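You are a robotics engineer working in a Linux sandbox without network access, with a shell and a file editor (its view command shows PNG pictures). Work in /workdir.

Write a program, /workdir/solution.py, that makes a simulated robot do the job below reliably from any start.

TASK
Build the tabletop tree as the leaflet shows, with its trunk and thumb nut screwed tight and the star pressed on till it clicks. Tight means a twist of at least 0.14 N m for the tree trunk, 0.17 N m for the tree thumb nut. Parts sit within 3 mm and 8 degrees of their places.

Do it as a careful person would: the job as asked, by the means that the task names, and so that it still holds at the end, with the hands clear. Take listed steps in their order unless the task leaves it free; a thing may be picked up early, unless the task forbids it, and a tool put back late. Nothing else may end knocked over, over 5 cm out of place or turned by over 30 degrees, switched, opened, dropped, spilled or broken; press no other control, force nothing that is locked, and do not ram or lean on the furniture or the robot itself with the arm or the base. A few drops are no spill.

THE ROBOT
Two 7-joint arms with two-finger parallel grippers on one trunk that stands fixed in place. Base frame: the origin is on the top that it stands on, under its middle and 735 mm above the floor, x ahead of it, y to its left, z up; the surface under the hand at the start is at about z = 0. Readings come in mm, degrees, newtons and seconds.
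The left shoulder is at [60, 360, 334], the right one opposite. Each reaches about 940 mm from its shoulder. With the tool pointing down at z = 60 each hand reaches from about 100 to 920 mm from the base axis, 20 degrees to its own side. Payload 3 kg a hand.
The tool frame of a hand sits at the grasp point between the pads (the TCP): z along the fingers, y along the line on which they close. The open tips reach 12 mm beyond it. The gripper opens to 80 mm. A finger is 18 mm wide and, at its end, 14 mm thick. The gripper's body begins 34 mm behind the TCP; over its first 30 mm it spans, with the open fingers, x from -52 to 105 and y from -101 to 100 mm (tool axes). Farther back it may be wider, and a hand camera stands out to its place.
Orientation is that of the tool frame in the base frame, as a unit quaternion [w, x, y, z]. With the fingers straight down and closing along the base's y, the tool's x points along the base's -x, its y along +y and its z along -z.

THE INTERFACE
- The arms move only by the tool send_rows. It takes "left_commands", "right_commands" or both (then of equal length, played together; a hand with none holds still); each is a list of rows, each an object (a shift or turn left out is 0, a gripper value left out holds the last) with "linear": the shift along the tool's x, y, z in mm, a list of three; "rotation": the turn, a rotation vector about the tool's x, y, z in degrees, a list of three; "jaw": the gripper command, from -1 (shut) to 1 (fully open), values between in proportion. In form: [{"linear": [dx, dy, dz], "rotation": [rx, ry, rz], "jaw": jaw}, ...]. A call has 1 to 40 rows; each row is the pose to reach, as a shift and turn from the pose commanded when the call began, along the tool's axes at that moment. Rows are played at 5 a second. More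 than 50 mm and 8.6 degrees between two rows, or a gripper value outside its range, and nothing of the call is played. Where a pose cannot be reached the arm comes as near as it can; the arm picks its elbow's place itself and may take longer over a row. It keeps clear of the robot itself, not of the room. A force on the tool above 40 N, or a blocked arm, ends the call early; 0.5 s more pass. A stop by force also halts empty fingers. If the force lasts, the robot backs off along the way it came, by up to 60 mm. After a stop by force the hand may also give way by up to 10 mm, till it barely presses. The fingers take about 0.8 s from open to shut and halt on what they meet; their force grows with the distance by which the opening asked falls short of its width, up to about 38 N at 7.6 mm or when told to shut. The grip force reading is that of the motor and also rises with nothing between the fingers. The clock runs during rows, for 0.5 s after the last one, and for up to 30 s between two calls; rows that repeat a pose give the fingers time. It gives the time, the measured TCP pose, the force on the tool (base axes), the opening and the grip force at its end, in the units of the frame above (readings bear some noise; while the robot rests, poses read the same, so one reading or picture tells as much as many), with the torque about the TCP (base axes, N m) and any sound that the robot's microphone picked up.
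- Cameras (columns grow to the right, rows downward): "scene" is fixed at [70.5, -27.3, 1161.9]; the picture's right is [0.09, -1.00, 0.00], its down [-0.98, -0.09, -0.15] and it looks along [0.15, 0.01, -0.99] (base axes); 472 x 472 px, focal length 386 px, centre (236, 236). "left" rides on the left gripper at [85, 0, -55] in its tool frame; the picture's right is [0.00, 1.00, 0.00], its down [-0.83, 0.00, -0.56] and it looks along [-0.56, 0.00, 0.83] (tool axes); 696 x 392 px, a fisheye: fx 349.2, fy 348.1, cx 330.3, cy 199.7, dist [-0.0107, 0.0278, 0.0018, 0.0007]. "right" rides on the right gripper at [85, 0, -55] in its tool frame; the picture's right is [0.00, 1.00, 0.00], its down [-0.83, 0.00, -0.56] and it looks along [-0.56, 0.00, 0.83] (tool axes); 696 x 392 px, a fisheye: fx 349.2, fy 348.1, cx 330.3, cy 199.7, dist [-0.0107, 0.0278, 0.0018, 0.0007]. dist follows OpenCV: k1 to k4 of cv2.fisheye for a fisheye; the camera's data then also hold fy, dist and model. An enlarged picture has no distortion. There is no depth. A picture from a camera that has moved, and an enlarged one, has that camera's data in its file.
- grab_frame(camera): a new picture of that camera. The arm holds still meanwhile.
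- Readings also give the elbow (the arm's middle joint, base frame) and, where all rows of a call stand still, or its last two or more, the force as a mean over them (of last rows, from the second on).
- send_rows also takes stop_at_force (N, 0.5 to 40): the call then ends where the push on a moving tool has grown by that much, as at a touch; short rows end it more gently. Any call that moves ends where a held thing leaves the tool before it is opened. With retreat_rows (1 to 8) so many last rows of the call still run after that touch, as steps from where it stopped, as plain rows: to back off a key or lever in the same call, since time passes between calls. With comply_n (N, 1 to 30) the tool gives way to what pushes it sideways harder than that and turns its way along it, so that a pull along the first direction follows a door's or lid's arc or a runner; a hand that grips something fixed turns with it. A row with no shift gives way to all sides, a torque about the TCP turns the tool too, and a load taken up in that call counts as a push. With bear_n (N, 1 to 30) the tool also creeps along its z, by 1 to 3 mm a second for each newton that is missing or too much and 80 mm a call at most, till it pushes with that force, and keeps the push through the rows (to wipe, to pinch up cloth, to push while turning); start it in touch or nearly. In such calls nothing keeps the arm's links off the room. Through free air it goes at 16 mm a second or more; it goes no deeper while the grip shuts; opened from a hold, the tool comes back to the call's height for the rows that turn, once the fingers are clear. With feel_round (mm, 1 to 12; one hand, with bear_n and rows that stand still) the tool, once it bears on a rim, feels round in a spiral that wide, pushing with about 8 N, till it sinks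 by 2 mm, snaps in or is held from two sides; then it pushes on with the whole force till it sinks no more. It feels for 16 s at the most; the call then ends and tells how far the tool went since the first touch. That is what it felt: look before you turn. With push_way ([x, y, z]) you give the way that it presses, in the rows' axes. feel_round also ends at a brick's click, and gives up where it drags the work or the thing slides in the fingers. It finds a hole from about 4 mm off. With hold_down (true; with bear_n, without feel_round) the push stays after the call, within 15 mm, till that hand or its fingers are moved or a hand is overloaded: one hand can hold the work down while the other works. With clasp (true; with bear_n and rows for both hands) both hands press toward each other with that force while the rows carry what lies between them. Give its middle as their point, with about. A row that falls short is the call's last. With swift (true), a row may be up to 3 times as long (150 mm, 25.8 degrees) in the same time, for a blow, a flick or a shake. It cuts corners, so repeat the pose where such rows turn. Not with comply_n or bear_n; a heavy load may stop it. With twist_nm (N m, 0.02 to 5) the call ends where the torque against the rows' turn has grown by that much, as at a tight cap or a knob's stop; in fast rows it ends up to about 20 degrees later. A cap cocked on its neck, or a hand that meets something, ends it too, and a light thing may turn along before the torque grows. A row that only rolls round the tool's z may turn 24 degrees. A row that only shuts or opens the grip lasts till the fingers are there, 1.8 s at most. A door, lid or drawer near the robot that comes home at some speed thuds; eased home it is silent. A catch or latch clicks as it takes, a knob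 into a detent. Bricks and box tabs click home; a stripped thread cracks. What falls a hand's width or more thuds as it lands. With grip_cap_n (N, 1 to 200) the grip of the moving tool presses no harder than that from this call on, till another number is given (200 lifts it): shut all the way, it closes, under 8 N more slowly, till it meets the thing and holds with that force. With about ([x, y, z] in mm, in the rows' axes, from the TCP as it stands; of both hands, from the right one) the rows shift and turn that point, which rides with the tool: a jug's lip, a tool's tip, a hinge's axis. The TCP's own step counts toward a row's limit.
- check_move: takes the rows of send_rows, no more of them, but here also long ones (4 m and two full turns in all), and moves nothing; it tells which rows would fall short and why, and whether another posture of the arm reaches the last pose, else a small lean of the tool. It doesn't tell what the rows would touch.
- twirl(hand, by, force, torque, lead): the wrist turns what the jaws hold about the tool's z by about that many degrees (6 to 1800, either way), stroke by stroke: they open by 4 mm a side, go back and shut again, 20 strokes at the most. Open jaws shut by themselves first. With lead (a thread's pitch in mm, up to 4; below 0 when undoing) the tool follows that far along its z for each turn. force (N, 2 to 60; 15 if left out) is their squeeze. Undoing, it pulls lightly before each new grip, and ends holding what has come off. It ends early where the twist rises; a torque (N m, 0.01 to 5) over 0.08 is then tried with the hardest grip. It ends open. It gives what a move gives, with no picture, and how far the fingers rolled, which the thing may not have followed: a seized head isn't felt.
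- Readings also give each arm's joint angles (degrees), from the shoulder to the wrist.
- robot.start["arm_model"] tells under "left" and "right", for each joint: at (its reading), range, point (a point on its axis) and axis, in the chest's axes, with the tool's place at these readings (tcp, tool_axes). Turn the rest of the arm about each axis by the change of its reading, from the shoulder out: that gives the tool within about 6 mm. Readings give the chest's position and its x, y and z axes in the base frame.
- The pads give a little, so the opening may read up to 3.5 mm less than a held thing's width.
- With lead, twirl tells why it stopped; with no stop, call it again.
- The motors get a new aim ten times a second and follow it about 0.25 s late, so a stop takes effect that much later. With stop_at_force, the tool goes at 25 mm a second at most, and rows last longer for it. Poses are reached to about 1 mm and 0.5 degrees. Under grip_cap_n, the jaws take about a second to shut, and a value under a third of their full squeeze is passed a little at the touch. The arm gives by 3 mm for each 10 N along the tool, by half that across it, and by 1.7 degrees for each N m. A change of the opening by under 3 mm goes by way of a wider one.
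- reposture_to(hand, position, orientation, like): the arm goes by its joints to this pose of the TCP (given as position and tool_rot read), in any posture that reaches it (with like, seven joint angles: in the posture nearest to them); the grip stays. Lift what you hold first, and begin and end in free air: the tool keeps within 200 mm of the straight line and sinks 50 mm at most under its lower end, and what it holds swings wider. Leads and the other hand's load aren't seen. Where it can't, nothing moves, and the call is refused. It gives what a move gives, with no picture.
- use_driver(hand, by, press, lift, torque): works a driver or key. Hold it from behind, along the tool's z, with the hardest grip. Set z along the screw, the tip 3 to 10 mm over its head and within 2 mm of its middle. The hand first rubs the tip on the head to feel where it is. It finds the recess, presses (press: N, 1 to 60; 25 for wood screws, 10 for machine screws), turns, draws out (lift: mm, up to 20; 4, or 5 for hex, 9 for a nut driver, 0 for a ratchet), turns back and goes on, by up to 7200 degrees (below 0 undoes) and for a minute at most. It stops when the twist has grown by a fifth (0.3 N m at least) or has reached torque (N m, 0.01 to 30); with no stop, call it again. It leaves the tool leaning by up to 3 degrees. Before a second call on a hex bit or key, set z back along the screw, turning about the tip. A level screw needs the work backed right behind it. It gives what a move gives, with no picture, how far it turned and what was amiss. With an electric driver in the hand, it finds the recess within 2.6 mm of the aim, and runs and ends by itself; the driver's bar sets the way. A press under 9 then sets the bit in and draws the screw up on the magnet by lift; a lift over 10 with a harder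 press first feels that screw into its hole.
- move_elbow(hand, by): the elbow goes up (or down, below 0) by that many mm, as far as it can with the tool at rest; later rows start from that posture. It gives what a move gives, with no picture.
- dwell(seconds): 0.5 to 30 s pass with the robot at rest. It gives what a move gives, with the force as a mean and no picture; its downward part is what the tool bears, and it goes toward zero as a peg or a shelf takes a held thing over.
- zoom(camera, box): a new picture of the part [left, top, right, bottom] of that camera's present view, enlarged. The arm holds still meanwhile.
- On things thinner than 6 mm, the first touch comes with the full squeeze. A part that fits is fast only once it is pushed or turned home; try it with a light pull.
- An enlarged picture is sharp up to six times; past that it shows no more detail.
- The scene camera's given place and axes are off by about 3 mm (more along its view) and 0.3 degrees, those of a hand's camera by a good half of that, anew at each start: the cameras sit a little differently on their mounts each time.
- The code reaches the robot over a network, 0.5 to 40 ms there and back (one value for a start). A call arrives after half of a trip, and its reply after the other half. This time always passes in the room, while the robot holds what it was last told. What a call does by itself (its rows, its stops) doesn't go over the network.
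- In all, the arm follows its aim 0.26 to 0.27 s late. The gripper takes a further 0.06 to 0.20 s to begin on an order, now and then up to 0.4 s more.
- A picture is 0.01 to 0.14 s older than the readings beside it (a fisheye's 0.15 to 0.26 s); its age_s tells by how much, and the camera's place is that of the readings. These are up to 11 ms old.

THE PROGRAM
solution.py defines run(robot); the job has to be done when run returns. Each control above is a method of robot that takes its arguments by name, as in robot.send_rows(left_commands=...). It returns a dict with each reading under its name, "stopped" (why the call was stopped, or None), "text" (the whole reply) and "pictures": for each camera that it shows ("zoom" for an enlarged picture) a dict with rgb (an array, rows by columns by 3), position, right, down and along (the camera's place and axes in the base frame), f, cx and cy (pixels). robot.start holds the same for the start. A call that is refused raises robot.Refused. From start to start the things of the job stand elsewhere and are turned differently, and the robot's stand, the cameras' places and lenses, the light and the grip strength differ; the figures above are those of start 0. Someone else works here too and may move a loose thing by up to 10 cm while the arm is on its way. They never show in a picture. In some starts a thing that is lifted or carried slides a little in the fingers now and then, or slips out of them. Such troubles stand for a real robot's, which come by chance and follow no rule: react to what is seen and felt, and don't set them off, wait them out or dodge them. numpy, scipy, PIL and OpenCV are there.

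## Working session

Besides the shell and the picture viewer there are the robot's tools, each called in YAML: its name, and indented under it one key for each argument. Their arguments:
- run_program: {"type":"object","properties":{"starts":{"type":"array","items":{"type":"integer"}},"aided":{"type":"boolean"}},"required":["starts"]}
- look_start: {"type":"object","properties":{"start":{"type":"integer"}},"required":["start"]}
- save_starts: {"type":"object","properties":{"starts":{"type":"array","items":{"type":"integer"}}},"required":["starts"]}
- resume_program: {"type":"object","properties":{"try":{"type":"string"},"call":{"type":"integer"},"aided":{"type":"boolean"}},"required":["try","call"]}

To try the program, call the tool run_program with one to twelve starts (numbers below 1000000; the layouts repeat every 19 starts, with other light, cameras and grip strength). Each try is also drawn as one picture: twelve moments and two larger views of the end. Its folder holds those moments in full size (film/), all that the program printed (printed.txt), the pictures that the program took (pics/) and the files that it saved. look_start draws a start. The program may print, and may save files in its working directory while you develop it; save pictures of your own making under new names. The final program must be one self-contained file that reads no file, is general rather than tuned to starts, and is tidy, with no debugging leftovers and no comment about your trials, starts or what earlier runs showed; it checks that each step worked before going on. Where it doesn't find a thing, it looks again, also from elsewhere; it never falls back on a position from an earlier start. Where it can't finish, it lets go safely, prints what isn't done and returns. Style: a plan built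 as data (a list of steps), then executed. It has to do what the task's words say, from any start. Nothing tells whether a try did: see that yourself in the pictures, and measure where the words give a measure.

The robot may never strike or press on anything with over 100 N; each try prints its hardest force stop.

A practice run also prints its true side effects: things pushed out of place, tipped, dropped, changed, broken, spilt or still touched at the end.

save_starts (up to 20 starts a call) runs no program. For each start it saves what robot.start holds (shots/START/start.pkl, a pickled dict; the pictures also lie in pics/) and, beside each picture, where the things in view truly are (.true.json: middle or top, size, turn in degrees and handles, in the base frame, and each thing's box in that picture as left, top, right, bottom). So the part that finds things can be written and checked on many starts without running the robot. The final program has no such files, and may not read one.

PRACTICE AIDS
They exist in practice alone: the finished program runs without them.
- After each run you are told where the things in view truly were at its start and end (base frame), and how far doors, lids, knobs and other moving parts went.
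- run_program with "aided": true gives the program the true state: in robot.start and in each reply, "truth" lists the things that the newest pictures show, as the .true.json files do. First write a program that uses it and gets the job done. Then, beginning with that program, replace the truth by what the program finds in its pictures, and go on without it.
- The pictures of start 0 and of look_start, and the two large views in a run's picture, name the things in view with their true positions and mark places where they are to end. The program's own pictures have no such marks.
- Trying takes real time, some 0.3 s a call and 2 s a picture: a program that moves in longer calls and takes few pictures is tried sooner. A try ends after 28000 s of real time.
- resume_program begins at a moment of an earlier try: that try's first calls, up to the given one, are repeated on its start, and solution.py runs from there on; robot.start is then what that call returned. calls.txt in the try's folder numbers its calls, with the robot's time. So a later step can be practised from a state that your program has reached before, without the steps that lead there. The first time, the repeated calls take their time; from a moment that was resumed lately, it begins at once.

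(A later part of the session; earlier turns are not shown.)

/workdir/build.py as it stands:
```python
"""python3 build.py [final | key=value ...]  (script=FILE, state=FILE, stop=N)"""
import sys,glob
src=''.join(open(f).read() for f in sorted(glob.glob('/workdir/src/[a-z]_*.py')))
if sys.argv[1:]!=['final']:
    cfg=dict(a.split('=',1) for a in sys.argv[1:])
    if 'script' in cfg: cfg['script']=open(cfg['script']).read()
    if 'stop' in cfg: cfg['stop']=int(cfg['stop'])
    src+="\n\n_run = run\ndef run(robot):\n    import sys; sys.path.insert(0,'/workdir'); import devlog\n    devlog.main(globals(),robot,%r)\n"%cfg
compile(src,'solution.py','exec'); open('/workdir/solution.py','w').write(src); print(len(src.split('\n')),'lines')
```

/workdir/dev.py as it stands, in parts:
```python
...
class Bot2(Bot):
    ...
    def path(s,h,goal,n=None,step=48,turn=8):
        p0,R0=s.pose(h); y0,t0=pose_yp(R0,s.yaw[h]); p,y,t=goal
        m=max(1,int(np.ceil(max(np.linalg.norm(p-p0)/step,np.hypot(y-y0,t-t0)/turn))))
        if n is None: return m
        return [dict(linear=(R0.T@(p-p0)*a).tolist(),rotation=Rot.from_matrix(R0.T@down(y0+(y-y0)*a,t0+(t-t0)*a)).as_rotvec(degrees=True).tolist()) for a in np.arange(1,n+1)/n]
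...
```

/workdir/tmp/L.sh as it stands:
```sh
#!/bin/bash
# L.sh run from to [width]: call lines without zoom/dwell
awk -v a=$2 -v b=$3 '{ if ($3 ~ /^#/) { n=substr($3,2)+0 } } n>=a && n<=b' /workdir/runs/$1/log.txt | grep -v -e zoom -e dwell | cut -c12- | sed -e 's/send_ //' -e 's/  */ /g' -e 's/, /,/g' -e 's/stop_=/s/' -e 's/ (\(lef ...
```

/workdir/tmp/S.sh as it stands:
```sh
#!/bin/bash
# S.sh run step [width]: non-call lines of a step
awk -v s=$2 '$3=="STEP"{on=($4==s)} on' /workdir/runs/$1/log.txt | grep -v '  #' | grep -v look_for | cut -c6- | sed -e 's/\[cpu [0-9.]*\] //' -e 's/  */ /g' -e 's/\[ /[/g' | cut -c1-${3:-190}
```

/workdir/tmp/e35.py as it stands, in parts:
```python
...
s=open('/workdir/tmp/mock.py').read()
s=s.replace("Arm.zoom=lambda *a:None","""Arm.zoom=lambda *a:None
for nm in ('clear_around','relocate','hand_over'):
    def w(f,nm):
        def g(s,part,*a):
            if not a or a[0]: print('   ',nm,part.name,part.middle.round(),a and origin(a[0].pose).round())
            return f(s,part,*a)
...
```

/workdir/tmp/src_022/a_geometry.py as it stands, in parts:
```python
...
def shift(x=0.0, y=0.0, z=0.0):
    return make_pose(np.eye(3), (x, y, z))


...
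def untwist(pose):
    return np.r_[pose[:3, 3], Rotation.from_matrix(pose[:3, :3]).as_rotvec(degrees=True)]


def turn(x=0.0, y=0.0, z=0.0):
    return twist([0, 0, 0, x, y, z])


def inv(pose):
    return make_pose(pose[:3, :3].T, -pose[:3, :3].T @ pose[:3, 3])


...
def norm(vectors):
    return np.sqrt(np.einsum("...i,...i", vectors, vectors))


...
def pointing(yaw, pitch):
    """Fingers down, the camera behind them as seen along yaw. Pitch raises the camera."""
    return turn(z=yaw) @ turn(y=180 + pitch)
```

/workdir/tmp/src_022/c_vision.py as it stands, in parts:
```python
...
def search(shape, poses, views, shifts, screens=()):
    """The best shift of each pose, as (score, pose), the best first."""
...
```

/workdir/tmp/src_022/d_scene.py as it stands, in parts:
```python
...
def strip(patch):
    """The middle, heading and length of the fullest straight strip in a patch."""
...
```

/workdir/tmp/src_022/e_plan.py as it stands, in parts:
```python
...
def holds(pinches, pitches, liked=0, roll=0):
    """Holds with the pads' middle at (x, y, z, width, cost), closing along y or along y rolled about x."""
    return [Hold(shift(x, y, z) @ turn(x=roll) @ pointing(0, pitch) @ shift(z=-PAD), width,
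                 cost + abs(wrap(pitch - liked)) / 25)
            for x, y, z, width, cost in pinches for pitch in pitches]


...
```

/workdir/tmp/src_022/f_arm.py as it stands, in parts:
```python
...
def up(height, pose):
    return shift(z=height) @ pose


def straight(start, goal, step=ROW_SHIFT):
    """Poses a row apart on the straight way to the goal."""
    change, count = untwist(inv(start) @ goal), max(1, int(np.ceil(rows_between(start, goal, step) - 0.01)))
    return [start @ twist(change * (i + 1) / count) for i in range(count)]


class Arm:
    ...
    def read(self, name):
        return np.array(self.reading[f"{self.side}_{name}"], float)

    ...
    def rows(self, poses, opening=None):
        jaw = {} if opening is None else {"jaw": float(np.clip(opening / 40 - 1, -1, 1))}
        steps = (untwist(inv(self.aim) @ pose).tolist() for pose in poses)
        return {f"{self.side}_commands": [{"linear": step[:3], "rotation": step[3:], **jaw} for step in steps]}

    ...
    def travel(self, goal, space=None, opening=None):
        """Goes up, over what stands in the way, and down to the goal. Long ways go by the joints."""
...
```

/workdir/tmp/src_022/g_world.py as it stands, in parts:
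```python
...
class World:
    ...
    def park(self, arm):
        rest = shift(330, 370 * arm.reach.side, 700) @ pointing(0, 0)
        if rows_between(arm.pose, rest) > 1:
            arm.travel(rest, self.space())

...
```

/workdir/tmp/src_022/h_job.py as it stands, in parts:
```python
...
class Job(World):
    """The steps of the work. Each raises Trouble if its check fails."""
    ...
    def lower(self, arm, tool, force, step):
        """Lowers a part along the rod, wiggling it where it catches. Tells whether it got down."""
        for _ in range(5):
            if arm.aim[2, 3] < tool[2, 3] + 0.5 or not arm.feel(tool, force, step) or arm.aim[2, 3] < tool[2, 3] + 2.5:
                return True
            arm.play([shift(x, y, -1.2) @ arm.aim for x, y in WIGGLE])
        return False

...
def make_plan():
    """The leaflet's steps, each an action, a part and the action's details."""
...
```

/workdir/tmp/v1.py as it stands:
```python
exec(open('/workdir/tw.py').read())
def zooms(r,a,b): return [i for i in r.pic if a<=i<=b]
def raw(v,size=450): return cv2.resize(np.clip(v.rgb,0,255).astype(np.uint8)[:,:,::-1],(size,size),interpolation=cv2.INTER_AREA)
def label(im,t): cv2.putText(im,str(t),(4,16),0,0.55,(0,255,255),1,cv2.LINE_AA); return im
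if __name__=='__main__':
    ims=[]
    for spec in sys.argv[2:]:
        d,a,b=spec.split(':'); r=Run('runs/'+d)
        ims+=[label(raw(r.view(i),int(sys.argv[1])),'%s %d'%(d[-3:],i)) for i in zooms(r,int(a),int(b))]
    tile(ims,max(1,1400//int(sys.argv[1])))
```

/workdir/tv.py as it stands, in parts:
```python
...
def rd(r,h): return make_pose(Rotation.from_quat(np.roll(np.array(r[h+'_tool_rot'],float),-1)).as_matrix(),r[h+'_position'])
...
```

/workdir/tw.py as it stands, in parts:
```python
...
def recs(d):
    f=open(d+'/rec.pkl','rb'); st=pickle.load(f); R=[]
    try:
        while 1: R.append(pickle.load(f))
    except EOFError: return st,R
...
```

View /workdir/tmp/m.png

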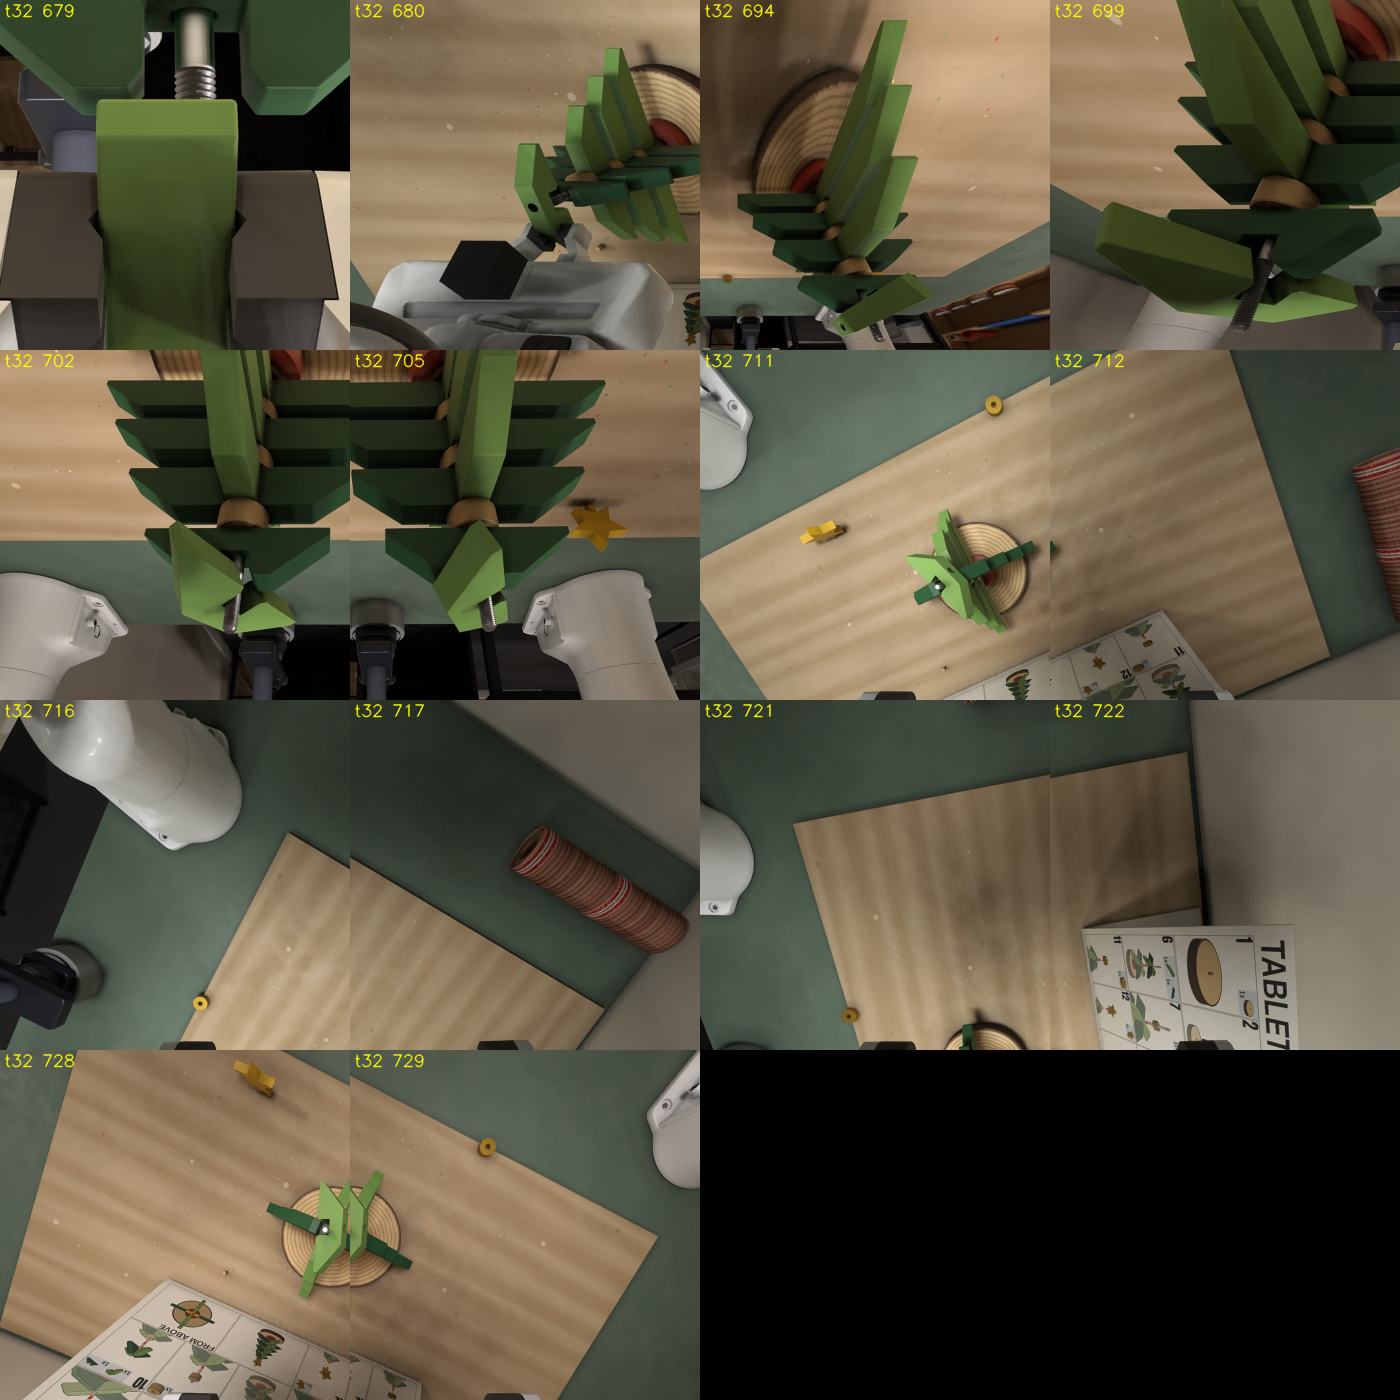

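```bash
cd /workdir; grep -c "lower.*False" runs/02[12]_*/log.txt | grep -v ":0"; tmp/S.sh 022_start72 5 210 | head -40; grep -n "sight \[" runs/022_start72/log.txt | tail -1 | cut -c1-60; n=$(grep -B30 "shut to 0.0" runs/022_start72/log.txt | grep -o '#[0-9]*' | tr -d '#' | head -14 | tail -1); echo $n
```

```text
runs/021_start103/log.txt:1
runs/021_start143/log.txt:1
runs/021_start41/log.txt:2
runs/021_start61/log.txt:2
runs/022_start161/log.txt:1
runs/022_start32/log.txt:1
 624 STEP 5 long dark bough (after call 366)
 624 improve long dark bough: take None / put right c1.3 hold[-21. 0. 17. 0. 0. 0.] w14 at[475. 280. 9.] short0
 636 sight long dark bough [154.6 113.9 13. ] y87.4 err [0.6 0.9 -0. ] yaw 0.4 tilt 0.0/0 like [0.79, 0.79, 0.79]
 644 take long dark bough
 657 improve long dark bough: take right c2.4 hold[-59.9 0. 16.8 0. -20. 0. ] w14 at[475. 280. 9.] short0 / put None
 664 sight long dark bough [475.6 279.4 22.5] y89.9 err [0.6 0.4 0.5] yaw -0.1 tilt 0.0/0 like [0.76, 0.77, 0.77]
 672 take long dark bough
 676 sight_tip TROUBLE the long dark bough has left the fingers
 676 PRINT long dark bough: the long dark bough has left the fingers
 717 find_tree base [420. -58.7 22. ] y0.0 no truth
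 717 improve long dark bough: take None / put None
 717 HANDOVER
 735 sight long dark bough [541.1 96.7 16.2] y89.2 err [0.1 0.7 0.2] yaw 0.2 tilt 90.0/90 like [0.88, 0.88, 0.88]
 744 take TROUBLE the fingers shut to 0.0 mm, not on 26 mm
 744 hand_over TROUBLE the fingers shut to 0.0 mm, not on 26 mm
 744 PRINT long dark bough: the fingers shut to 0.0 mm, not on 26 mm
 771 find_tree base [421.5 -60.2 22. ] y0.0 no truth
 771 improve long dark bough: take None / put None
 771 HANDOVER
 789 sight long dark bough [553. 95.7 16.4] y84.6 err [0. 0.7 0.4] yaw -0.4 tilt 90.0/90 like [0.88, 0.88, 0.88]
 796 take TROUBLE the fingers shut to 0.0 mm, not on 26 mm
 796 hand_over TROUBLE the fingers shut to 0.0 mm, not on 26 mm
 796 PRINT long dark bough: the fingers shut to 0.0 mm, not on 26 mm
 838 find_tree base [421.5 -58.7 22. ] y0.0 no truth
 838 improve long dark bough: take None / put None
 838 HANDOVER
 861 sight long dark bough [562.8 92.9 16.2] y75.9 err [-0.2 -0.1 0.2] yaw -0.1 tilt 90.0/90 like [0.87, 0.86, 0.87]
 869 take TROUBLE the fingers shut to 0.2 mm, not on 26 mm
 869 hand_over TROUBLE the fingers shut to 0.2 mm, not on 26 mm
 869 PRINT long dark bough: the fingers shut to 0.2 mm, not on 26 mm
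 869 carry_out False
 875 PRINT Not done: long dark bough, long pale bough, bead, short dark bough, short pale bough, bead, shortest dark bough, shortest pale bough, thumb nut, star
 875 END cpu 80 rss 375
649:1300   861 sight [cpu 0.5] long dark bough [562.8  92.9 
442
```

```bash
cd /workdir; tmp/S.sh 022_start134 10 210 | head -20; grep -E "out of reach" runs/022_start134/log.txt | head -2 | cut -c1-420
```

```text
 983 STEP 10 bead (after call 575)
 983 improve bead: take None / put None
 983 clear_around 
 983 improve bead: take None / put None
 983 clear_around 
 983 improve bead: take None / put None
 983 clear_around 
 983 improve bead: take None / put None
 983 clear_around 
 983 HANDOVER
 983 hand_over TROUBLE no way to take it
 983 PRINT bead: no way to take it
 1022 find_tree base [370. -60.1 22.7] y0.0 no truth
 1022 improve bead: take left c10.8 hold[5.1 0. 16.3 0. 48. 0. ] w24 at[77.7 -227.6 -0. ] short0 / put None
 1039 sight bead [78.6 -227.4 7.2] y0.0 err [0.6 0.6 0.2] yaw -50.0 tilt 0.0/0 like [0.76, 0.76, 0.76]
 1041 take TROUBLE the left hand fell short
 1041 PRINT bead: the left hand fell short
 1078 find_tree base [370. -60.1 22.7] y0.0 no truth
 1078 improve bead: take left c12.3 hold[5.1 0. 16.3 0. 48. 0. ] w24 at[76.8 -227.2 -0. ] short0 / put None
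 1094 sight bead [79. -227.4 6.9] y-3.0 err [1. 0.6 -0.1] yaw -53.0 tilt 0.0/0 like [0.76, 0.76, 0.76]
1669  1041   #621 send_ l n6  p[112.9, -223.7, 106.6] F[-0.2, 0.7, 0.1] Tz0.02 gap38.4 q[121, 74, 45, 44] left hand out of reach, approached as far as the arm can: row 3 (row 3: the arm would meet the robot's body; short by 30.0 mm and 0.0 degrees)
1751  1096   #666 send_ l n8  p[128.2, -240.0, 110.2] F[0.1, -0.2, -0.2] Tz-0.03 gap37.9 q[117, 72, 47, 46] left hand out of reach, approached as far as the arm can: row 3 (row 3: the arm would meet the robot's body; short by 23.0 mm and 1.0 degrees)
```

```bash
cd /workdir; tmp/L.sh 022_start72 436 446 150; tmp/L.sh 022_start134 612 626 170;  python3 tmp/v1.py 350 022_start72:430:440 022_start134:608:620
```

```text
 #436 r n2 p[342.5,-235.0,435.7] F[0.3,0.0,0.0] Tz0.04 gap80.1 j46 
find_tree [cpu 0.3] base [420. -58.7 22. ] y0.0 no truth
look_for [cpu 2.9] base [420. -59. 22.] | long dark bough [541. 95. 16.] | long pale bough [221. -93. 18.] | bead [221. 39. 16.] | short dark bough [5
improve [cpu 2.9] long dark bough: take None / put None
HANDOVER
 #440 r n1 p[342.5,-235.0,435.7] F[0.7,-0.4,0.6] Tz0.01 gap80.1 j46 
 #441 repos r n0 p[478.7,-129.2,324.7] F[-0.2,0.0,-0.2] Tz0.03 gap80.1 j15 
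 #442 repos r n0 p[455.1,101.7,173.3] F[0.7,-0.2,0.7] Tz0.02 gap80.1 j-15 
 #443 r n3 p[455.9,102.2,109.0] F[0.8,0.4,-0.6] Tz-0.01 gap80.1 j-9 
 #446 r n4 p[561.7,96.6,109.6] F[0.0,-0.5,-0.1] Tz-0.03 gap80.1 j-23 
 #612 l n1 p[330.3,369.1,700.1] F[0.2,-0.2,0.4] Tz0.03 gap79.8 j-2 
 #613 repos l n0 p[423.7,19.7,466.8] F[1.0,0.4,1.2] Tz-0.03 gap79.8 j21 
 #614 repos l n0 p[204.8,-156.4,156.7] F[-1.1,0.4,0.3] Tz-0.02 gap79.8 j44 
 #615 l n9 p[93.1,-171.6,94.6] F[0.1,-0.3,-0.4] Tz0.00 gap79.8 j37 
 #618 l n3 p[121.2,-223.7,94.7] F[0.4,0.7,0.9] Tz-0.01 gap79.8 j43 
sight [cpu 0.6] bead [ 78.6 -227.4 7.2] y0.0 err [0.6 0.6 0.2] yaw -50.0 tilt 0.0/0 like [0.76,0.76,0.76]
 #621 l n6 p[112.9,-223.7,106.6] F[-0.2,0.7,0.1] Tz0.02 gap38.4 j44 left hand out of reach,approached as far as the arm can: row 3 (row 3: the arm would meet the robot's 
take TROUBLE the left hand fell short
PRINT bead: the left hand fell short
 #622 l n9 p[218.5,-170.4,180.3] F[-0.2,-0.7,-0.2] Tz0.01 gap38.4 j48 
 #623 repos l n0 p[399.2,172.0,434.6] F[-0.2,0.1,-0.3] Tz0.05 gap38.4 j78 
 #624 l n2 p[399.3,171.8,434.4] F[0.1,0.1,0.5] Tz-0.01 gap79.6 j78 
```

View /workdir/tmp/m.png

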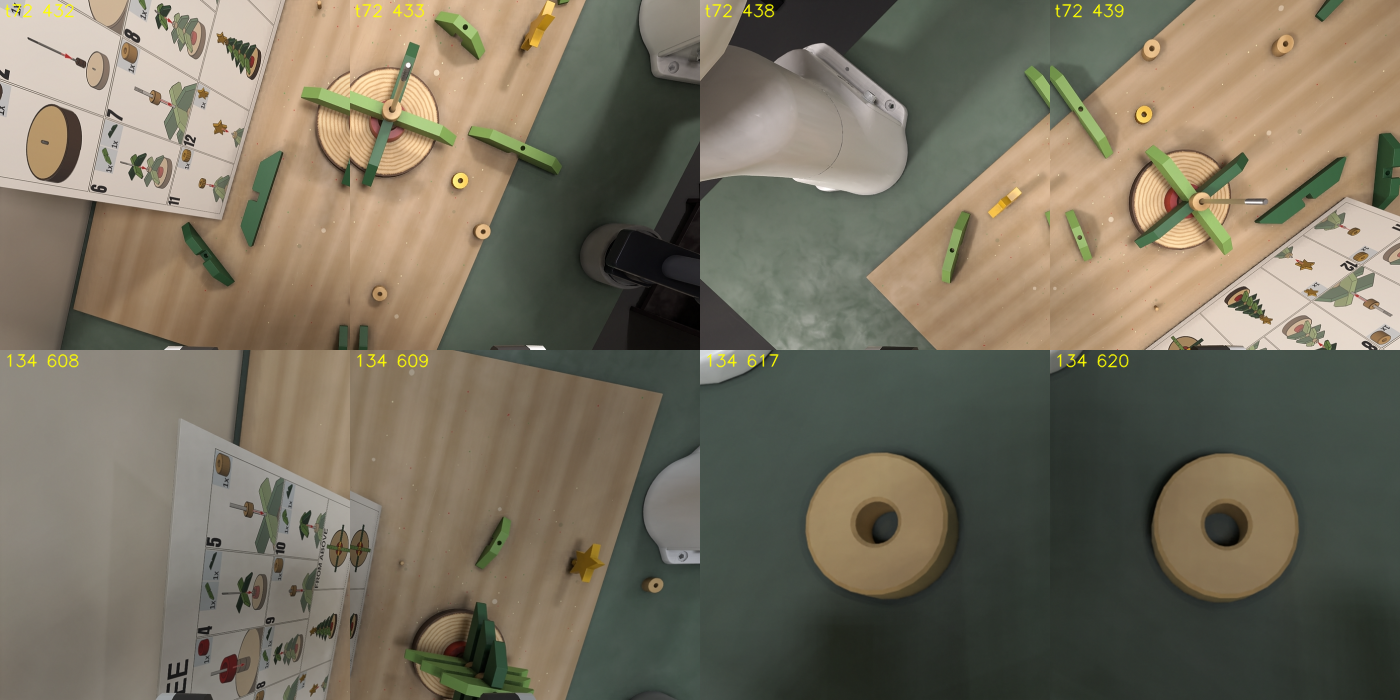

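```bash
cd /workdir; tmp/L.sh 022_start72 447 453 150; python3 - <<'EOF'
import sys; sys.path.insert(0,'/workdir')
exec(open('/workdir/tw.py').read())
st_,R=recs('runs/022_start72')
for i in range(449,454):
    n,k,r=R[i-1]
    if n=='send_rows': print(i,untwist(rd(r,'right')@inv(pointing(0,0))),rd(r,'right')[:3,:3].T.round(2).tolist(),r['right_finger_gap'])
print([t for t in R[447][2]['truth'] if 'long dark' in t['name']])
EOF
grep -h -E "HANDOVER|hand_over" runs/0[12]*/log.txt | wc -l; grep -l HANDOVER runs/*/log.txt; tmp/S.sh 022_start93 11 200; tmp/S.sh 022_start52 5 200 | grep -v watch
```

```text
sight [cpu 0.4] long dark bough [541.1 96.7 16.2] y89.2 err [0.1 0.7 0.2] yaw 0.2 tilt 90.0/90 like [0.88,0.88,0.88]
 #449 r n4 p[540.8,138.2,77.2] F[0.7,-0.5,0.3] Tz0.02 gap41.9 j-18 
 #450 r n7 s4 p[539.0,137.8,48.8] F[0.1,0.3,-0.1] Tz0.02 gap41.9 j-16 
 #451 r n9 s3 p[538.8,137.5,31.8] F[-0.2,-0.5,0.3] Tz0.00 gap41.9 j-16 ST 9: FORCE
 #452 r n2 p[538.7,137.7,32.6] F[-0.1,0.8,0.1] Tz0.03 gap41.9 j-16 
 #453 r n1 p[538.9,138.1,34.5] F[0.7,1.6,2.8] Tz-0.02 gap0.0 j-16 
take TROUBLE the fingers shut to 0.0 mm,not on 26 mm
hand_over TROUBLE the fingers shut to 0.0 mm,not on 26 mm
PRINT long dark bough: the fingers shut to 0.0 mm,not on 26 mm
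449 [540.8  138.2   77.2  -14.15 -13.76  88.32] [[-0.02, -1.0, 0.0], [-0.95, 0.01, -0.31], [0.31, -0.01, -0.95]] 41.9
450 [539.   137.8   48.8  -14.15 -13.76  88.32] [[-0.02, -1.0, 0.0], [-0.95, 0.01, -0.31], [0.31, -0.01, -0.95]] 41.9
451 [538.8  137.5   31.8  -14.15 -13.76  88.32] [[-0.02, -1.0, 0.0], [-0.95, 0.01, -0.31], [0.31, -0.01, -0.95]] 41.9
452 [538.7  137.7   32.6  -14.15 -13.76  88.32] [[-0.02, -1.0, 0.0], [-0.95, 0.01, -0.31], [0.31, -0.01, -0.95]] 41.9
453 [538.9  138.1   34.5  -14.15 -14.02  88.46] [[-0.01, -1.0, -0.0], [-0.95, 0.01, -0.31], [0.31, -0.0, -0.95]] 0.0
[{'name': 'long dark bough', 'centre': [541.0, 96.0, 16.0], 'size': [155.0, 14.0, 26.0], 'yaw': 89.0, 'tilt': 90, 'foot_top_z': [9.0, 23.0]}]
36
runs/019_start13/log.txt
runs/019_start17/log.txt
runs/020_start55/log.txt
runs/021_start20/log.txt
runs/021_start41/log.txt
runs/021_start61/log.txt
runs/022_start134/log.txt
runs/022_start52/log.txt
runs/022_start72/log.txt
runs/022_start93/log.txt
 1080 STEP 11 shortest dark bough (after call 643)
 1080 improve shortest dark bough: take None / put None
 1080 HANDOVER
 1101 sight shortest dark bough [139. 63.2 10.5] y-78.1 err [0. -0.8 0.5] yaw -0.1 tilt 96.8/97 like [0.39, 0.75, 0.75]
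 1110 take shortest dark bough
 1118 watch 1 skew [-0.1 0. 0. ] agr [0.71]
 1118 sight_held change [-9.7 -0.2 0.1 0.1 1.7 -0.1] err [-0.1 0.6 0.7] yaw 0.9 tilt 41.9/42 agr [0.32, 0.66]
 1134 hand_over 
 1142 sight_tip base [372.7 -112.3 21.9] y0.0 err [-0.3 -0.3 -5.1] yaw -90.0 tilt 0.0/0 tyaw -90.0 agr [0.2, 0.47] trunk err [-0.3 -0.3 -0.6] yaw -35.0 tilt 0.0/0
 1143 watch 1 skew [-0.9 0.5 -0.4] agr [0.47]
 1143 sight_held change [0.2 -0.3 0.6 -0. -1.7 0. ] err [-0.8 -1.5 -1.2] yaw 0.1 tilt 1.8/2 agr [0.62, 0.51]
 1153 watch 1 skew [-0.1 0.4 0. ] agr [0.74]
 1153 sight_held change [1.5 0.3 -0.4 -0.1 3. -0.2] err [-0.1 -0.1 -0.2] yaw -0.3 tilt 2.7/3 agr [0.76, 0.76]
 1172 watch 1 skew [-0.1 0.6 0.1] agr [0.73]
 1172 sight_held change [0.5 -0.1 -0.3 -0. 0.5 0.2] err [-0.2 1. 0. ] yaw 0.2 tilt 0.6/1 agr [0.77, 0.77]
 1187 watch 1 skew [-0.1 0.6 0.1] agr [0.77]
 1187 sight_held change [0. -0. 0.2 0. 0.1 0.1] err [-0.4 1.3 1. ] yaw 0.3 tilt 0.2/0 agr [0.8, 0.79]
 1187 sunk True
 1187 enter right c0.9 hold[-23.9 -0. 16.1 0.1 -18.2 0. ] w14 at[371.7 -110.6 182.9] short0 peck [-1. 1.7 0. ]
 1193 lower True left 1.4
 1194 lower True left 1.5
 1196 lower True left 1.2
 1202 find_on_rod True shortest dark bough [372.7 -111.1 195.9] y90.0 err [-0.3 -0.1 -0.1] yaw -0.0 tilt 0.6/0 miss [1. -0. 0. -0.2 0.6 -0. ] like [0.83, 0.83]
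 1202 carry_out True
 593 STEP 5 long dark bough (after call 301)
 593 improve long dark bough: take None / put right c2.0 hold[21.6 0. 16.9 0. 15. 0. ] w14 at[370. -315. 9.] short0
 606 sight long dark bough [170.1 84.6 22.2] y157.2 err [0.1 -0.4 0.2] yaw 0.2 tilt 0.0/0 like [0.81, 0.81, 0.81]
 615 take long dark bough
 618 PRINT long dark bough: the long dark bough has left the fingers
 657 find_tree base [370.1 40. 22.7] y0.0 no truth
 657 improve long dark bough: take None / put None
 657 HANDOVER
 670 sight long dark bough [258.9 108.1 16.1] y-167.9 err [-0.1 0.1 0.1] yaw 0.1 tilt 90.0/90 like [0.83, 0.84, 0.83]
 679 take long dark bough
 681 hand_over TROUBLE the long dark bough has left the fingers
 681 PRINT long dark bough: the long dark bough has left the fingers
 724 find_tree base [370.1 40. 22.7] y0.0 no truth
 724 improve long dark bough: take None / put None
 724 HANDOVER
 739 sight long dark bough [228.9 81.5 16.3] y-161.6 err [-0.1 0.5 0.3] yaw 0.4 tilt 90.0/90 like [0.75, 0.78, 0.78]
 748 take long dark bough
 756 sight_held change [0.3 0.1 -0.2 0. -0.2 0. ] err [-0.2 -0.1 0.2] yaw 0.4 tilt 50.1/50 agr [0.83, 0.83]
 775 hand_over 
 785 sight_tip base [370.1 39.4 21.5] y0.0 err [0.1 -0.6 -5.5] yaw -90.0 tilt 0.0/0 tyaw -90.0 agr [0.51, 0.42] trunk err [0.1 -0.6 -1. ] yaw -4.0 tilt 0.0/0
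 787 sight_held change [0.3 0. -0.8 0. -0.1 -0. ] err [-0.1 -0.7 0.3] yaw -0.2 tilt 0.1/0 agr [0.84, 0.76]
 794 sight_held change [0.4 -0. -0.2 0.1 0.2 -0.2] err [-0.2 -0.8 0.6] yaw -0.3 tilt 0.3/0 agr [0.85, 0.85]
 794 sunk True
 794 enter left c0.7 hold[-53.4 0. 17.5 -0. -20.1 0. ] w14 at[370.1 39.4 102.5] short0 peck [-0. 0. 0.]
 804 lower True left -0.6
 809 lower True left -0.1
 811 lower True left 1.7
 819 find_on_rod True long dark bough [370.9 40.1 116.7] y89.8 err [-0.1 0.1 0.7] yaw -0.2 tilt 0.1/0 miss [0.6 -0.8 1.1 -0. 0.1 -0.2] like [0.73, 0.73]
 819 carry_out True
```

```bash
cd /workdir; for s in 32 52 72 93 113 134 161 200; do grep -h " watch " runs/022_start$s/log.txt | python3 -c "
import sys,re,numpy as np
S=[[float(x) for x in m.group(1).split()] for l in sys.stdin for m in [re.search(r'skew \[([^]]*)\]',l)] if m]
n=np.linalg.norm(S,axis=1); print($s,len(S),np.percentile(n,[10,50,90,100]).round(1))"; done; python3 - <<'EOF'
import re,glob,numpy as np,collections
C=collections.Counter()
for f in sorted(glob.glob('/workdir/runs/022_*/log.txt')):
    step=None; last=None
    for l in open(f):
        m=re.search(r'STEP (\d+) (.*) \(',l)
        if m: step=m.group(2)
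        if 'sight_held [' in l:
            m=re.search(r'change \[([^]]*)\] err \[([^]]*)\] yaw (\S+) tilt (\S+) agr (.*)',l)
            if m:
                e=np.array(m.group(2).split(),float); C['n']+=1
                if np.linalg.norm(e[:2])>1.5 or abs(e[2])>2 and step not in('trunk','star'): print(f[-16:-8],step,'ch',np.array(m.group(1).split(),float)[[0,2,4]],'err',e,m.group(4),m.group(5))
        if ' enter [' in l:
            pk=np.array(re.search(r'peck \[([^]]*)\]',l).group(1).split(),float); C['peck>0' if np.abs(pk).max()>0.1 else 'peck0']+=1
            if np.abs(pk).max()>0.1: print(f[-16:-8],step,'PECK',pk)
        if ' sunk [' in l: C['sunk'+l.split()[-1]]+=1
print(C)
EOF
```

```text
32 20 [1.1 2.1 5.4 6.1]
52 19 [0.5 0.9 2.  2. ]
72 4 [0.6 0.9 1.1 1.1]
93 21 [0.6 1.1 1.6 2. ]
113 17 [0.5 1.5 3.1 3.1]
134 12 [0.4 1.4 1.8 1.9]
161 18 [0.9 1.5 2.  2. ]
200 16 [0.9 1.5 2.6 2.6]
start113 longest dark bough ch [-0.8 -0.3 -0.2] err [ 0.1 -1.7 -1. ] 0.5/0 [0.86, 0.86]
start113 shortest pale bough ch [ 0.1 -0.2  0.3] err [ 1.5 -0.3 -2.5] 0.3/1 [0.66, 0.66]
start200 shortest pale bough ch [ 1.1  0.3 -0.3] err [ 1.4  0.6 -0.1] 0.3/1 [0.76, 0.27]
_start32 shortest pale bough ch [ 4.5 -2.6  1.1] err [-5.7 -0.3  0.6] 1.2/1 [0.47, 0.75]
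_start32 shortest pale bough ch [ 0.1  1.  -0.1] err [-6.2 -1.6  1.8] 0.1/0 [0.71, 0.71]
_start32 shortest pale bough ch [-8.9 -3.7 -0.2] err [ 0.5 -1.7 -5.5] 0.4/0 [0.29, 0.65]
_start32 shortest pale bough ch [ 0.6  0.1 -0.2] err [ 0.1 -0.9 -5.5] 0.2/0 [0.64, 0.63]
_start32 shortest pale bough PECK [3.6 0.  0. ]
_start93 bead PECK [-1.2  0.9  0. ]
_start93 shortest dark bough ch [ 0.2  0.6 -1.7] err [-0.8 -1.5 -1.2] 1.8/2 [0.62, 0.51]
_start93 shortest dark bough PECK [-1.   1.7  0. ]
Counter({'n': 179, 'sunkTrue': 103, 'peck0': 100, 'peck>0': 3})
```

```bash
cd /workdir; tmp/S.sh 022_start161 3 170 | grep -v watch | head -42; tmp/S.sh 022_start113 4 170 | head -6;  tmp/S.sh 022_start113 7 170 | head -6; tmp/S.sh 022_start200 6 170 | head -6
```

```text
 556 STEP 3 longest pale bough (after call 300)
 556 improve longest pale bough: take right c4.8 hold[-53.2 0. 16.7 0. -30. 0. ] w14 at[392.1 -356.8 9. ] short0 / put None
 568 sight longest pale bough [390.6 -357.3 22.1] y26.1 err [-0.4 -0.3 0.1] yaw 0.1 tilt 0.0/0 like [0.85, 0.85, 0.85]
 577 take longest pale bough
 578 sight_tip TROUBLE the longest pale bough has left the fingers
 578 PRINT longest pale bough: the longest pale bough has left the fingers
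 579 PRINT longest pale bough: the right arm was stopped: stopped (right hand): the held thing left the tool; the commanded pose is now the measured one
 605 find_tree base [420.5 -108.1 22. ] y0.0 err [0.5 0.9 -5. ] yaw -90.0 tilt 0.0/0 tyaw -90.0
 605 improve longest pale bough: take right c4.6 hold[-46.2 0. 16.7 0. -30. 0. ] w14 at[399. -354.3 9. ] short0 / put None
 618 sight longest pale bough [396.9 -354.2 22.4] y26.9 err [-0.1 -0.2 0.4] yaw -0.1 tilt 0.0/0 like [0.84, 0.84, 0.84]
 627 take longest pale bough
 638 sight_tip base [420.3 -109.4 21.6] y0.0 err [0.3 -0.4 -5.4] yaw -90.0 tilt 0.0/0 tyaw -90.0 agr [0.45, 0.52] trunk err [0.3 -0.4 -0.9] yaw -6.0 tilt 0.0/0
 639 sight_held change [-0.9 0. -0.3 0.2 -0.1 0. ] err [0.1 -0.1 -0.6] yaw 0.1 tilt 0.2/0 agr [0.87, 0.87]
 647 sight_held change [-0.4 0. -0.5 0.2 -0.1 0. ] err [0.2 -0.5 -0.9] yaw 0.3 tilt 0.4/0 agr [0.85, 0.85]
 647 sunk True
 647 enter right c0.2 hold[-47. 0. 16. -0.2 -30.1 -0.1] w14 at[420.3 -109.4 62.6] short0 peck [-0. 0. 0.]
 657 lower True left -1.1
 663 lower True left -1.1
 667 lower True left 1.0
 674 find_on_rod True longest pale bough [420.8 -109.7 76.6] y-0.0 err [-0.2 0.3 0.6] yaw -0.0 tilt 0.2/0 miss [0.4 -0.3 1. -0.2 0. -0. ] like [0.81, 0.81]
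 674 carry_out True
 516 STEP 4 bead (after call 266)
 516 improve bead: take left c9.4 hold[3.9 0. 16.6 0. 36. 0. ] w24 at[96.5 -112.4 -0. ] short0 / put None
 536 sight bead [97.9 -114. 7.2] y-6.0 err [0.9 -0. 0.2] yaw 65.0 tilt 0.0/0 like [0.72, 0.72, 0.72]
 536 take TROUBLE no room for the hand
 536 PRINT bead: no room for the hand
 536 improve bead: take left c11.1 hold[2.6 0. 16.2 0. 24. 0. ] w24 at[97.9 -114. 0.2] short0 / put None
 733 STEP 7 bead (after call 421)
 733 improve bead: take right c6.0 hold[5.1 0. 16.3 0. 48. 0. ] w24 at[303.7 -299.9 9. ] short0 / put None
 746 sight bead [304.8 -301.1 16.4] y6.0 err [0.8 -0.1 0.4] yaw 13.0 tilt 0.0/0 like [0.79, 0.81, 0.81]
 755 take bead
 764 sight_tip base [371.9 -163.5 22.7] y0.0 err [-0.1 -0.5 -4.3] yaw -90.0 tilt 0.0/0 tyaw -90.0 agr [0.39, 0.48] trunk err [-0.1 -0.5 0.2] yaw -16.0 tilt 0.0/0
 764 sight_held change [-0.7 0.1 -0.5 -0. 0.1 0. ] err [-0.2 -0.3 0.2] yaw -42.9 tilt 0.2/1 agr [0.69, 0.66]
 640 STEP 6 long pale bough (after call 353)
 640 improve long pale bough: take left c6.9 hold[-59.4 0. 17. 0. -10. 0. ] w14 at[231.8 -235. 9. ] short0 / put None
 659 sight long pale bough [231.5 -235.9 22.2] y3.8 err [0.5 0.1 0.2] yaw -0.2 tilt 0.0/0 like [0.78, 0.79, 0.79]
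 659 take TROUBLE no room for the hand
 659 PRINT long pale bough: no room for the hand
 659 improve long pale bough: take left c6.9 hold[-59.9 0. 16.8 0. -20. 0. ] w14 at[231.5 -235.9 9.2] short0 / put None
```

```bash
cd /workdir; python3 - <<'EOF'
import re,glob,numpy as np
for f in sorted(glob.glob('/workdir/runs/02[0-2]_*/log.txt'))+sorted(glob.glob('/workdir/runs/01[89]_*/log.txt')):
    tk=None; P=[]; first=True
    for l in open(f):
        w=l.split()
        m=re.search(r' p\[([^]]*)\]',l)
        if m: P.append([round(float(x)) for x in m.group(1).split(',')])
        if len(w)>3 and w[2]=='take' and 'TROUBLE' not in l: tk=(float(w[1]),len(P)); first=True
        if 'PRINT' in l and 'has left' in l: print(f[14:26],'SLIP',' '.join(w[3:6]),float(w[1])-tk[0],P[tk[1]-1:][:5])
        if 'sight_held [' in l:
            c=np.array(re.search(r'change \[([^]]*)\]',l).group(1).split(),float)
            if first and (np.linalg.norm(c[:3])>3.5 or abs(c[4])>5): print(f[14:26],'slid',c,l.split('err')[1][:40].strip() if 'err' in l else '')
            first=False
        if 'PRINT' in l and ('not where' in l or 'shut to' in l or 'met some' in l) and '021' not in f: print(f[14:26],' '.join(w[3:]))
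EOF
```

```text
020_start100 slid [ -1.1  -0.   -2.3  -0.  -13.1   0. ] [  1.5  -0.  -12.6] yaw 0.8 tilt 13.1/0
020_start100 thumb nut: the fingers shut to 0.1 mm, not on 24 mm
020_start55/ slid [-6.9 -0.1 -0.6  0.1 -1.8 -0.3] [0.4 1.1 0.9] yaw -0.8 tilt 42.2/43 agr
021_start103 slid [ 7.8 -0.  -6.2 -0.   1.7  0. ] [-9.9 -0.5  3.1] yaw 0.3 tilt 1.9/3 agr
021_start163 slid [ 5.8 -0.  -3.7  0.   1.6 -0. ] [-6.7 -0.   2.4] yaw -0.0 tilt 1.7/0 ag
021_start41/ SLIP trunk: the trunk 4.0 [[540, -241, 213], [540, -240, 268], [464, -176, 268]]
021_start41/ slid [ 6.   0.  -3.5  0.   2.4 -0. ] [ 6.4 -0.9  2.5] yaw -0.0 tilt 2.3/0 ag
021_start41/ slid [  7.3  -0.   -5.6   0.  -13.   -0. ] [-6.4  0.8 -6. ] yaw -0.1 tilt 12.9/6 a
021_start61/ slid [  2.3   0.1  -4.4  -0.1 -14.9   0.1] [ -0.1   0.4 -14.6] yaw 0.1 tilt 14.7/0
022_start161 SLIP longest pale bough: 1.0 [[440, -334, 47], [441, -335, 105]]
022_start161 slid [  1.9  -0.3   1.1  -0.  -23.4   0.6] [-0.2 -0.4  0.6] yaw 0.6 tilt 23.7/24 a
022_start161 short dark bough: the short dark bough is not where it was
022_start52/ SLIP long dark bough: 3.0 [[187, 76, 47], [198, 74, 334]]
022_start52/ SLIP long dark bough: 2.0 [[219, 99, 45], [225, 70, 176]]
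022_start52/ SLIP long pale bough: 2.0 [[312, -278, 46], [293, -242, 98]]
022_start72/ collar: the fingers shut to 0.2 mm, not on 54 mm
022_start72/ SLIP long dark bough: 4.0 [[476, 221, 47], [476, 220, 101], [509, -72, 253]]
022_start72/ long dark bough: the fingers shut to 0.0 mm, not on 26 mm
022_start72/ long dark bough: the fingers shut to 0.0 mm, not on 26 mm
022_start72/ long dark bough: the fingers shut to 0.2 mm, not on 26 mm
022_start93/ slid [-9.7 -0.2  0.1  0.1  1.7 -0.1] [-0.1  0.6  0.7] yaw 0.9 tilt 41.9/42 a
018_start18/ trunk: the tree is not where it was
019_start2/l long dark bough: the long dark bough is not where it was
```

```bash
cd /workdir; tmp/S.sh 022_start161 6 200 | grep -B6 -A3 "lower False" | cut -c1-200; grep -h -m2 "check_move" runs/*/calls.txt | head -3 | cut -c1-200; cat > tmp/x4.py <<'EOF'
plan=make_plan(); J=Job(P,[s[1] for s in plan]); L,R=J.arms
for a in J.arms: J.park(a)
bead=[p for p in J.parts if p.name=='bead'][0]
out=[]
import pickle,time
for arm in J.arms:
    arm.travel(shift(260,-170,300)@pointing(0,0),None,40)
    for pitch in (0,12,24,36,48,58,-15,-30,-42,-55):
        for yaw in range(0,360,15):
            T=shift(78,-228,0)@turn(z=yaw)@holds([(0,0,11,24,0)],[pitch])[0].tool
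            way=[p for e in ((arm.aim,up(100,T)),(up(100,T),T)) for p in straight(*e,120)]
            way=[way[i] for i in np.unique(np.linspace(0,len(way)-1,30).astype(int))]
            t0=time.time()
            try: r=P.r.check_move(**arm.rows([up(100,T),up(50,T),T]))['text']
            except P.Refused as e: r='REF '+str(e)
            out.append((arm.side,pitch,yaw,r))
            if len(out)<4: log('%.1f %s'%(time.time()-t0,r))
        pickle.dump(out,open('out.pkl','wb'))
    J.park(arm)
EOF
python3 build.py script=tmp/x4.py
```

```text
3 3.9 s check_move
55 125.9 s check_move
55 125.9 s check_move
2027 lines
```

run_program:
  starts: [134]
  aided: true

```text
start 134: the program ran to its end; ended at 36 s after 499 calls; force stops 0; side effects: none; picture: runs/023_start134/film.png
truly, at the start (base frame, mm): tree collar middle [249.0, -42.0, 19.0], turned -109.0 degrees; longest dark bough middle [403.0, 159.0, 22.0], turned 147.0 degrees; longest pale bough middle [415.0, -254.0, 22.0], turned 98.0 degrees; wooden bead middle [178.0, -133.0, 16.0], turned 49.0 degrees; long dark bough middle [218.0, 240.0, 22.0], turned -142.0 degrees; long pale bough middle [248.0, -407.0, 22.0], turned -93.0 degrees; wooden bead middle [78.0, -228.0, 7.0], turned -130.0 degrees; short dark bough middle [362.0, 47.0, 22.0], turned -7.0 degrees; short pale bough middle [131.0, -183.0, 19.0], turned 176.0 degrees; wooden bead middle [297.0, -296.0, 16.0], turned 40.0 degrees; shortest dark bough middle [495.0, -74.0, 22.0], turned 66.0 degrees; shortest pale bough middle [354.0, -246.0, 22.0], turned 73.0 degrees; tree trunk middle [490.0, -190.0, 108.0], turned -90.0 degrees; tree thumb nut middle [143.0, 64.0, 5.0], turned -135.0 degrees; tree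 star middle [220.0, -240.0, 45.0], turned -90.0 degrees; leaflet middle [634.0, -60.0, 142.0], turned -90.0 degrees
truly, at the end (base frame, mm): tree collar middle [249.0, -42.0, 19.0], turned -109.0 degrees; longest dark bough middle [403.0, 159.0, 22.0], turned 147.0 degrees; longest pale bough middle [415.0, -254.0, 22.0], turned 98.0 degrees; wooden bead middle [178.0, -133.0, 16.0], turned 49.0 degrees; long dark bough middle [218.0, 240.0, 22.0], turned -142.0 degrees; long pale bough middle [248.0, -407.0, 22.0], turned -93.0 degrees; wooden bead middle [78.0, -228.0, 7.0], turned -130.0 degrees; short dark bough middle [362.0, 47.0, 22.0], turned -7.0 degrees; short pale bough middle [131.0, -183.0, 19.0], turned 176.0 degrees; wooden bead middle [297.0, -296.0, 16.0], turned 40.0 degrees; shortest dark bough middle [495.0, -74.0, 22.0], turned 66.0 degrees; shortest pale bough middle [354.0, -246.0, 22.0], turned 73.0 degrees; tree trunk middle [490.0, -190.0, 108.0], turned -90.0 degrees; tree thumb nut middle [143.0, 64.0, 5.0], turned -135.0 degrees; tree star middle [220.0, -240.0, 45.0], turned -90.0 degrees
```

```bash
cd /workdir; python3 - <<'EOF'
import pickle,re,collections
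O=pickle.load(open('runs/023_start134/out.pkl','rb'))
C=collections.Counter(re.sub(r'[-\d.]+','N',o[3].split('\n')[0])[:230] for o in O)
for k,v in C.most_common(9): print(v,k)
print(O[0][3][:500])
EOF
grep -n -B12 -A3 "lower.*False" runs/022_start161/log.txt | grep -v -e zoom -e dwell | cut -c1-190
```

```text
147 left hand would fall short: row N, N, N (row N: the arm would meet the other arm; short by N mm and N degrees; no clear posture reaches the last pose from here)
146 right hand would fall short: row N, N, N (row N: joint N, N at its end (N is at the shoulder); short by N mm and N degrees; no clear posture reaches the last pose from here)
32 left hand would fall short: row N, N, N (row N: the arm would meet the other arm; short by N mm and N degrees; no clear posture reaches the last pose from here; it does with the tool turned by [N, N, N] degrees about the base axes
30 right hand would fall short: row N, N, N (row N: joint N, N at its end (N is at the shoulder); short by N mm and N degrees; no clear posture reaches the last pose from here; it does with the tool turned by [N, N, N] degrees about 
20 every row is in reach
19 left hand would fall short: row N, N, N (row N: the arm would meet the robot's body; short by N mm and N degrees; no clear posture reaches the last pose from here)
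15 right hand would fall short: row N, N, N (row N: the arm would meet the robot's body; short by N mm and N degrees; no clear posture reaches the last pose from here; it does with the tool turned by [N, N, N] degrees about the base 
13 left hand would fall short: row N, N, N (row N: the arm would meet the robot's body; short by N mm and N degrees; no clear posture reaches the last pose from here; it does with the tool turned by [N, N, N] degrees about the base a
10 right hand would fall short: row N, N, N (row N: the arm would meet the robot's body; short by N mm and N degrees; no clear posture reaches the last pose from here)
left hand would fall short: row 1, 2, 3 (row 1: the arm would meet the other arm; short by 96.0 mm and 0.0 degrees; no clear posture reaches the last pose from here)
578-1284   811   #478 send_ l n1 stop_=6 p[421.0, -49.7, 127.0] F[-1.5, 6.0, 4.6] Tz-0.02 gap13.1 q[135, 41, 17, -80] 
579-1284   811 lower [cpu 0.0] True left 2.8
580-1288   813   #479 send_ l n5 stop_=4 p[421.4, -49.3, 123.8] F[0.6, 0.6, 0.9] Tz0.00 gap13.1 q[135, 42, 16, -80] ST 5 (left hand): FORCE
581-1294   815   #480 send_ l n10  p[420.6, -49.5, 123.6] F[-1.0, 3.7, 5.7] Tz-0.01 gap13.1 q[135, 41, 16, -80] 
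582-1297   816   #481 send_ l n3 stop_=4 p[420.4, -49.5, 123.7] F[-0.1, 3.6, 0.9] Tz0.00 gap13.1 q[135, 41, 16, -80] ST 3 (left hand): FORCE
583-1305   819   #482 send_ l n10  p[421.0, -49.6, 123.4] F[-1.0, 1.9, 2.4] Tz0.01 gap13.1 q[135, 41, 16, -80] 
584-1308   820   #483 send_ l n3 stop_=4 p[421.0, -49.5, 123.5] F[-1.1, 0.3, 1.2] Tz-0.03 gap13.1 q[135, 41, 16, -80] ST 3 (left hand): FORCE
585-1315   822   #484 send_ l n10  p[420.7, -49.8, 123.4] F[0.7, 2.9, 2.6] Tz0.03 gap13.1 q[135, 41, 16, -80] 
586-1318   824   #485 send_ l n3 stop_=4 p[420.5, -49.7, 123.4] F[-0.2, -0.3, 1.4] Tz-0.02 gap13.1 q[135, 41, 16, -80] ST 3 (left hand): FORCE
587-1326   826   #486 send_ l n10  p[421.0, -49.9, 123.4] F[-0.9, 4.8, 5.3] Tz-0.04 gap13.1 q[135, 41, 16, -79] 
588-1330   828   #487 send_ l n3 stop_=4 p[421.0, -49.5, 123.1] F[-0.1, -0.5, -0.5] Tz0.00 gap13.1 q[135, 41, 16, -79] ST 3 (left hand): FORCE
589-1337   830   #488 send_ l n10  p[420.5, -49.8, 123.2] F[0.5, 4.5, 2.8] Tz-0.01 gap13.1 q[135, 40, 16, -78] 
590:1337   830 lower [cpu 0.1] False left 4.0
591-1340   832   #489 send_ l n1  p[420.5, -49.7, 123.4] F[0.2, -0.6, 0.0] Tz0.01 gap23.3 q[135, 40, 16, -78] 
592-1341   834   #490 send_ l n7  p[333.8, -51.7, 132.7] F[0.3, 0.4, -0.3] Tz0.01 gap23.3 q[145, 45, 11, -75] 
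```

```bash
cd /workdir; python3 - <<'EOF'
import pickle,re,collections
O=pickle.load(open('runs/023_start134/out.pkl','rb'))
def code(t):
    t=t.split('\n')[0]
    if 'every row' in t: return 'O'
    if 'no clear posture' in t: return '-' if 'it does with' in t else '.'
    return 'p'
for side in ('left','right'):
    print(side,'    '+''.join('%-4d'%y for y in range(0,360,60)))
    for pitch in (58,48,36,24,12,0,-15,-30,-42,-55):
        print('%6d   '%pitch+''.join(code(o[3]) for o in O if o[0]==side and o[1]==pitch))
print([o for o in O if code(o[3])=='p'][0][3].split('\n')[0])
print([o for o in O if o[:3]==('left',48,30)][0][3].split('\n')[0])
EOF
```

```text
left     0   60  120 180 240 300 
    58   .-pOOO--.-..............
    48   .--pOOppp...............
    36   .--------.-.............
    24   ..------.-..............
    12   ..--....-...............
     0   ...............------...
   -15   ..............--------..
   -30   ..............-ppppp--..
   -42   .............--OOpppp...
   -55   .............--OOO----..
right     0   60  120 180 240 300 
    58   --pOOOO---..............
    48   .--OOOOOO-..............
    36   .----------.............
    24   ..--------..............
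    12   ..--....--..............
     0   ...............------...
   -15   ..............--------..
   -30   .............--ppppp--..
   -42   .............--pppppp-..
   -55   .............-ppppp---..
left hand would fall short: row 2, 3 (row 2: the arm would meet the robot's body; short by 41.0 mm and 0.0 degrees; another posture of the arm reaches the last pose)
left hand would fall short: row 1, 2, 3 (row 1: the arm would meet the robot's body; short by 11.0 mm and 2.0 degrees; no clear posture reaches the last pose from here; it does with the tool turned by [-9.0, -5.0, 11.0] degrees about the base axes)
```

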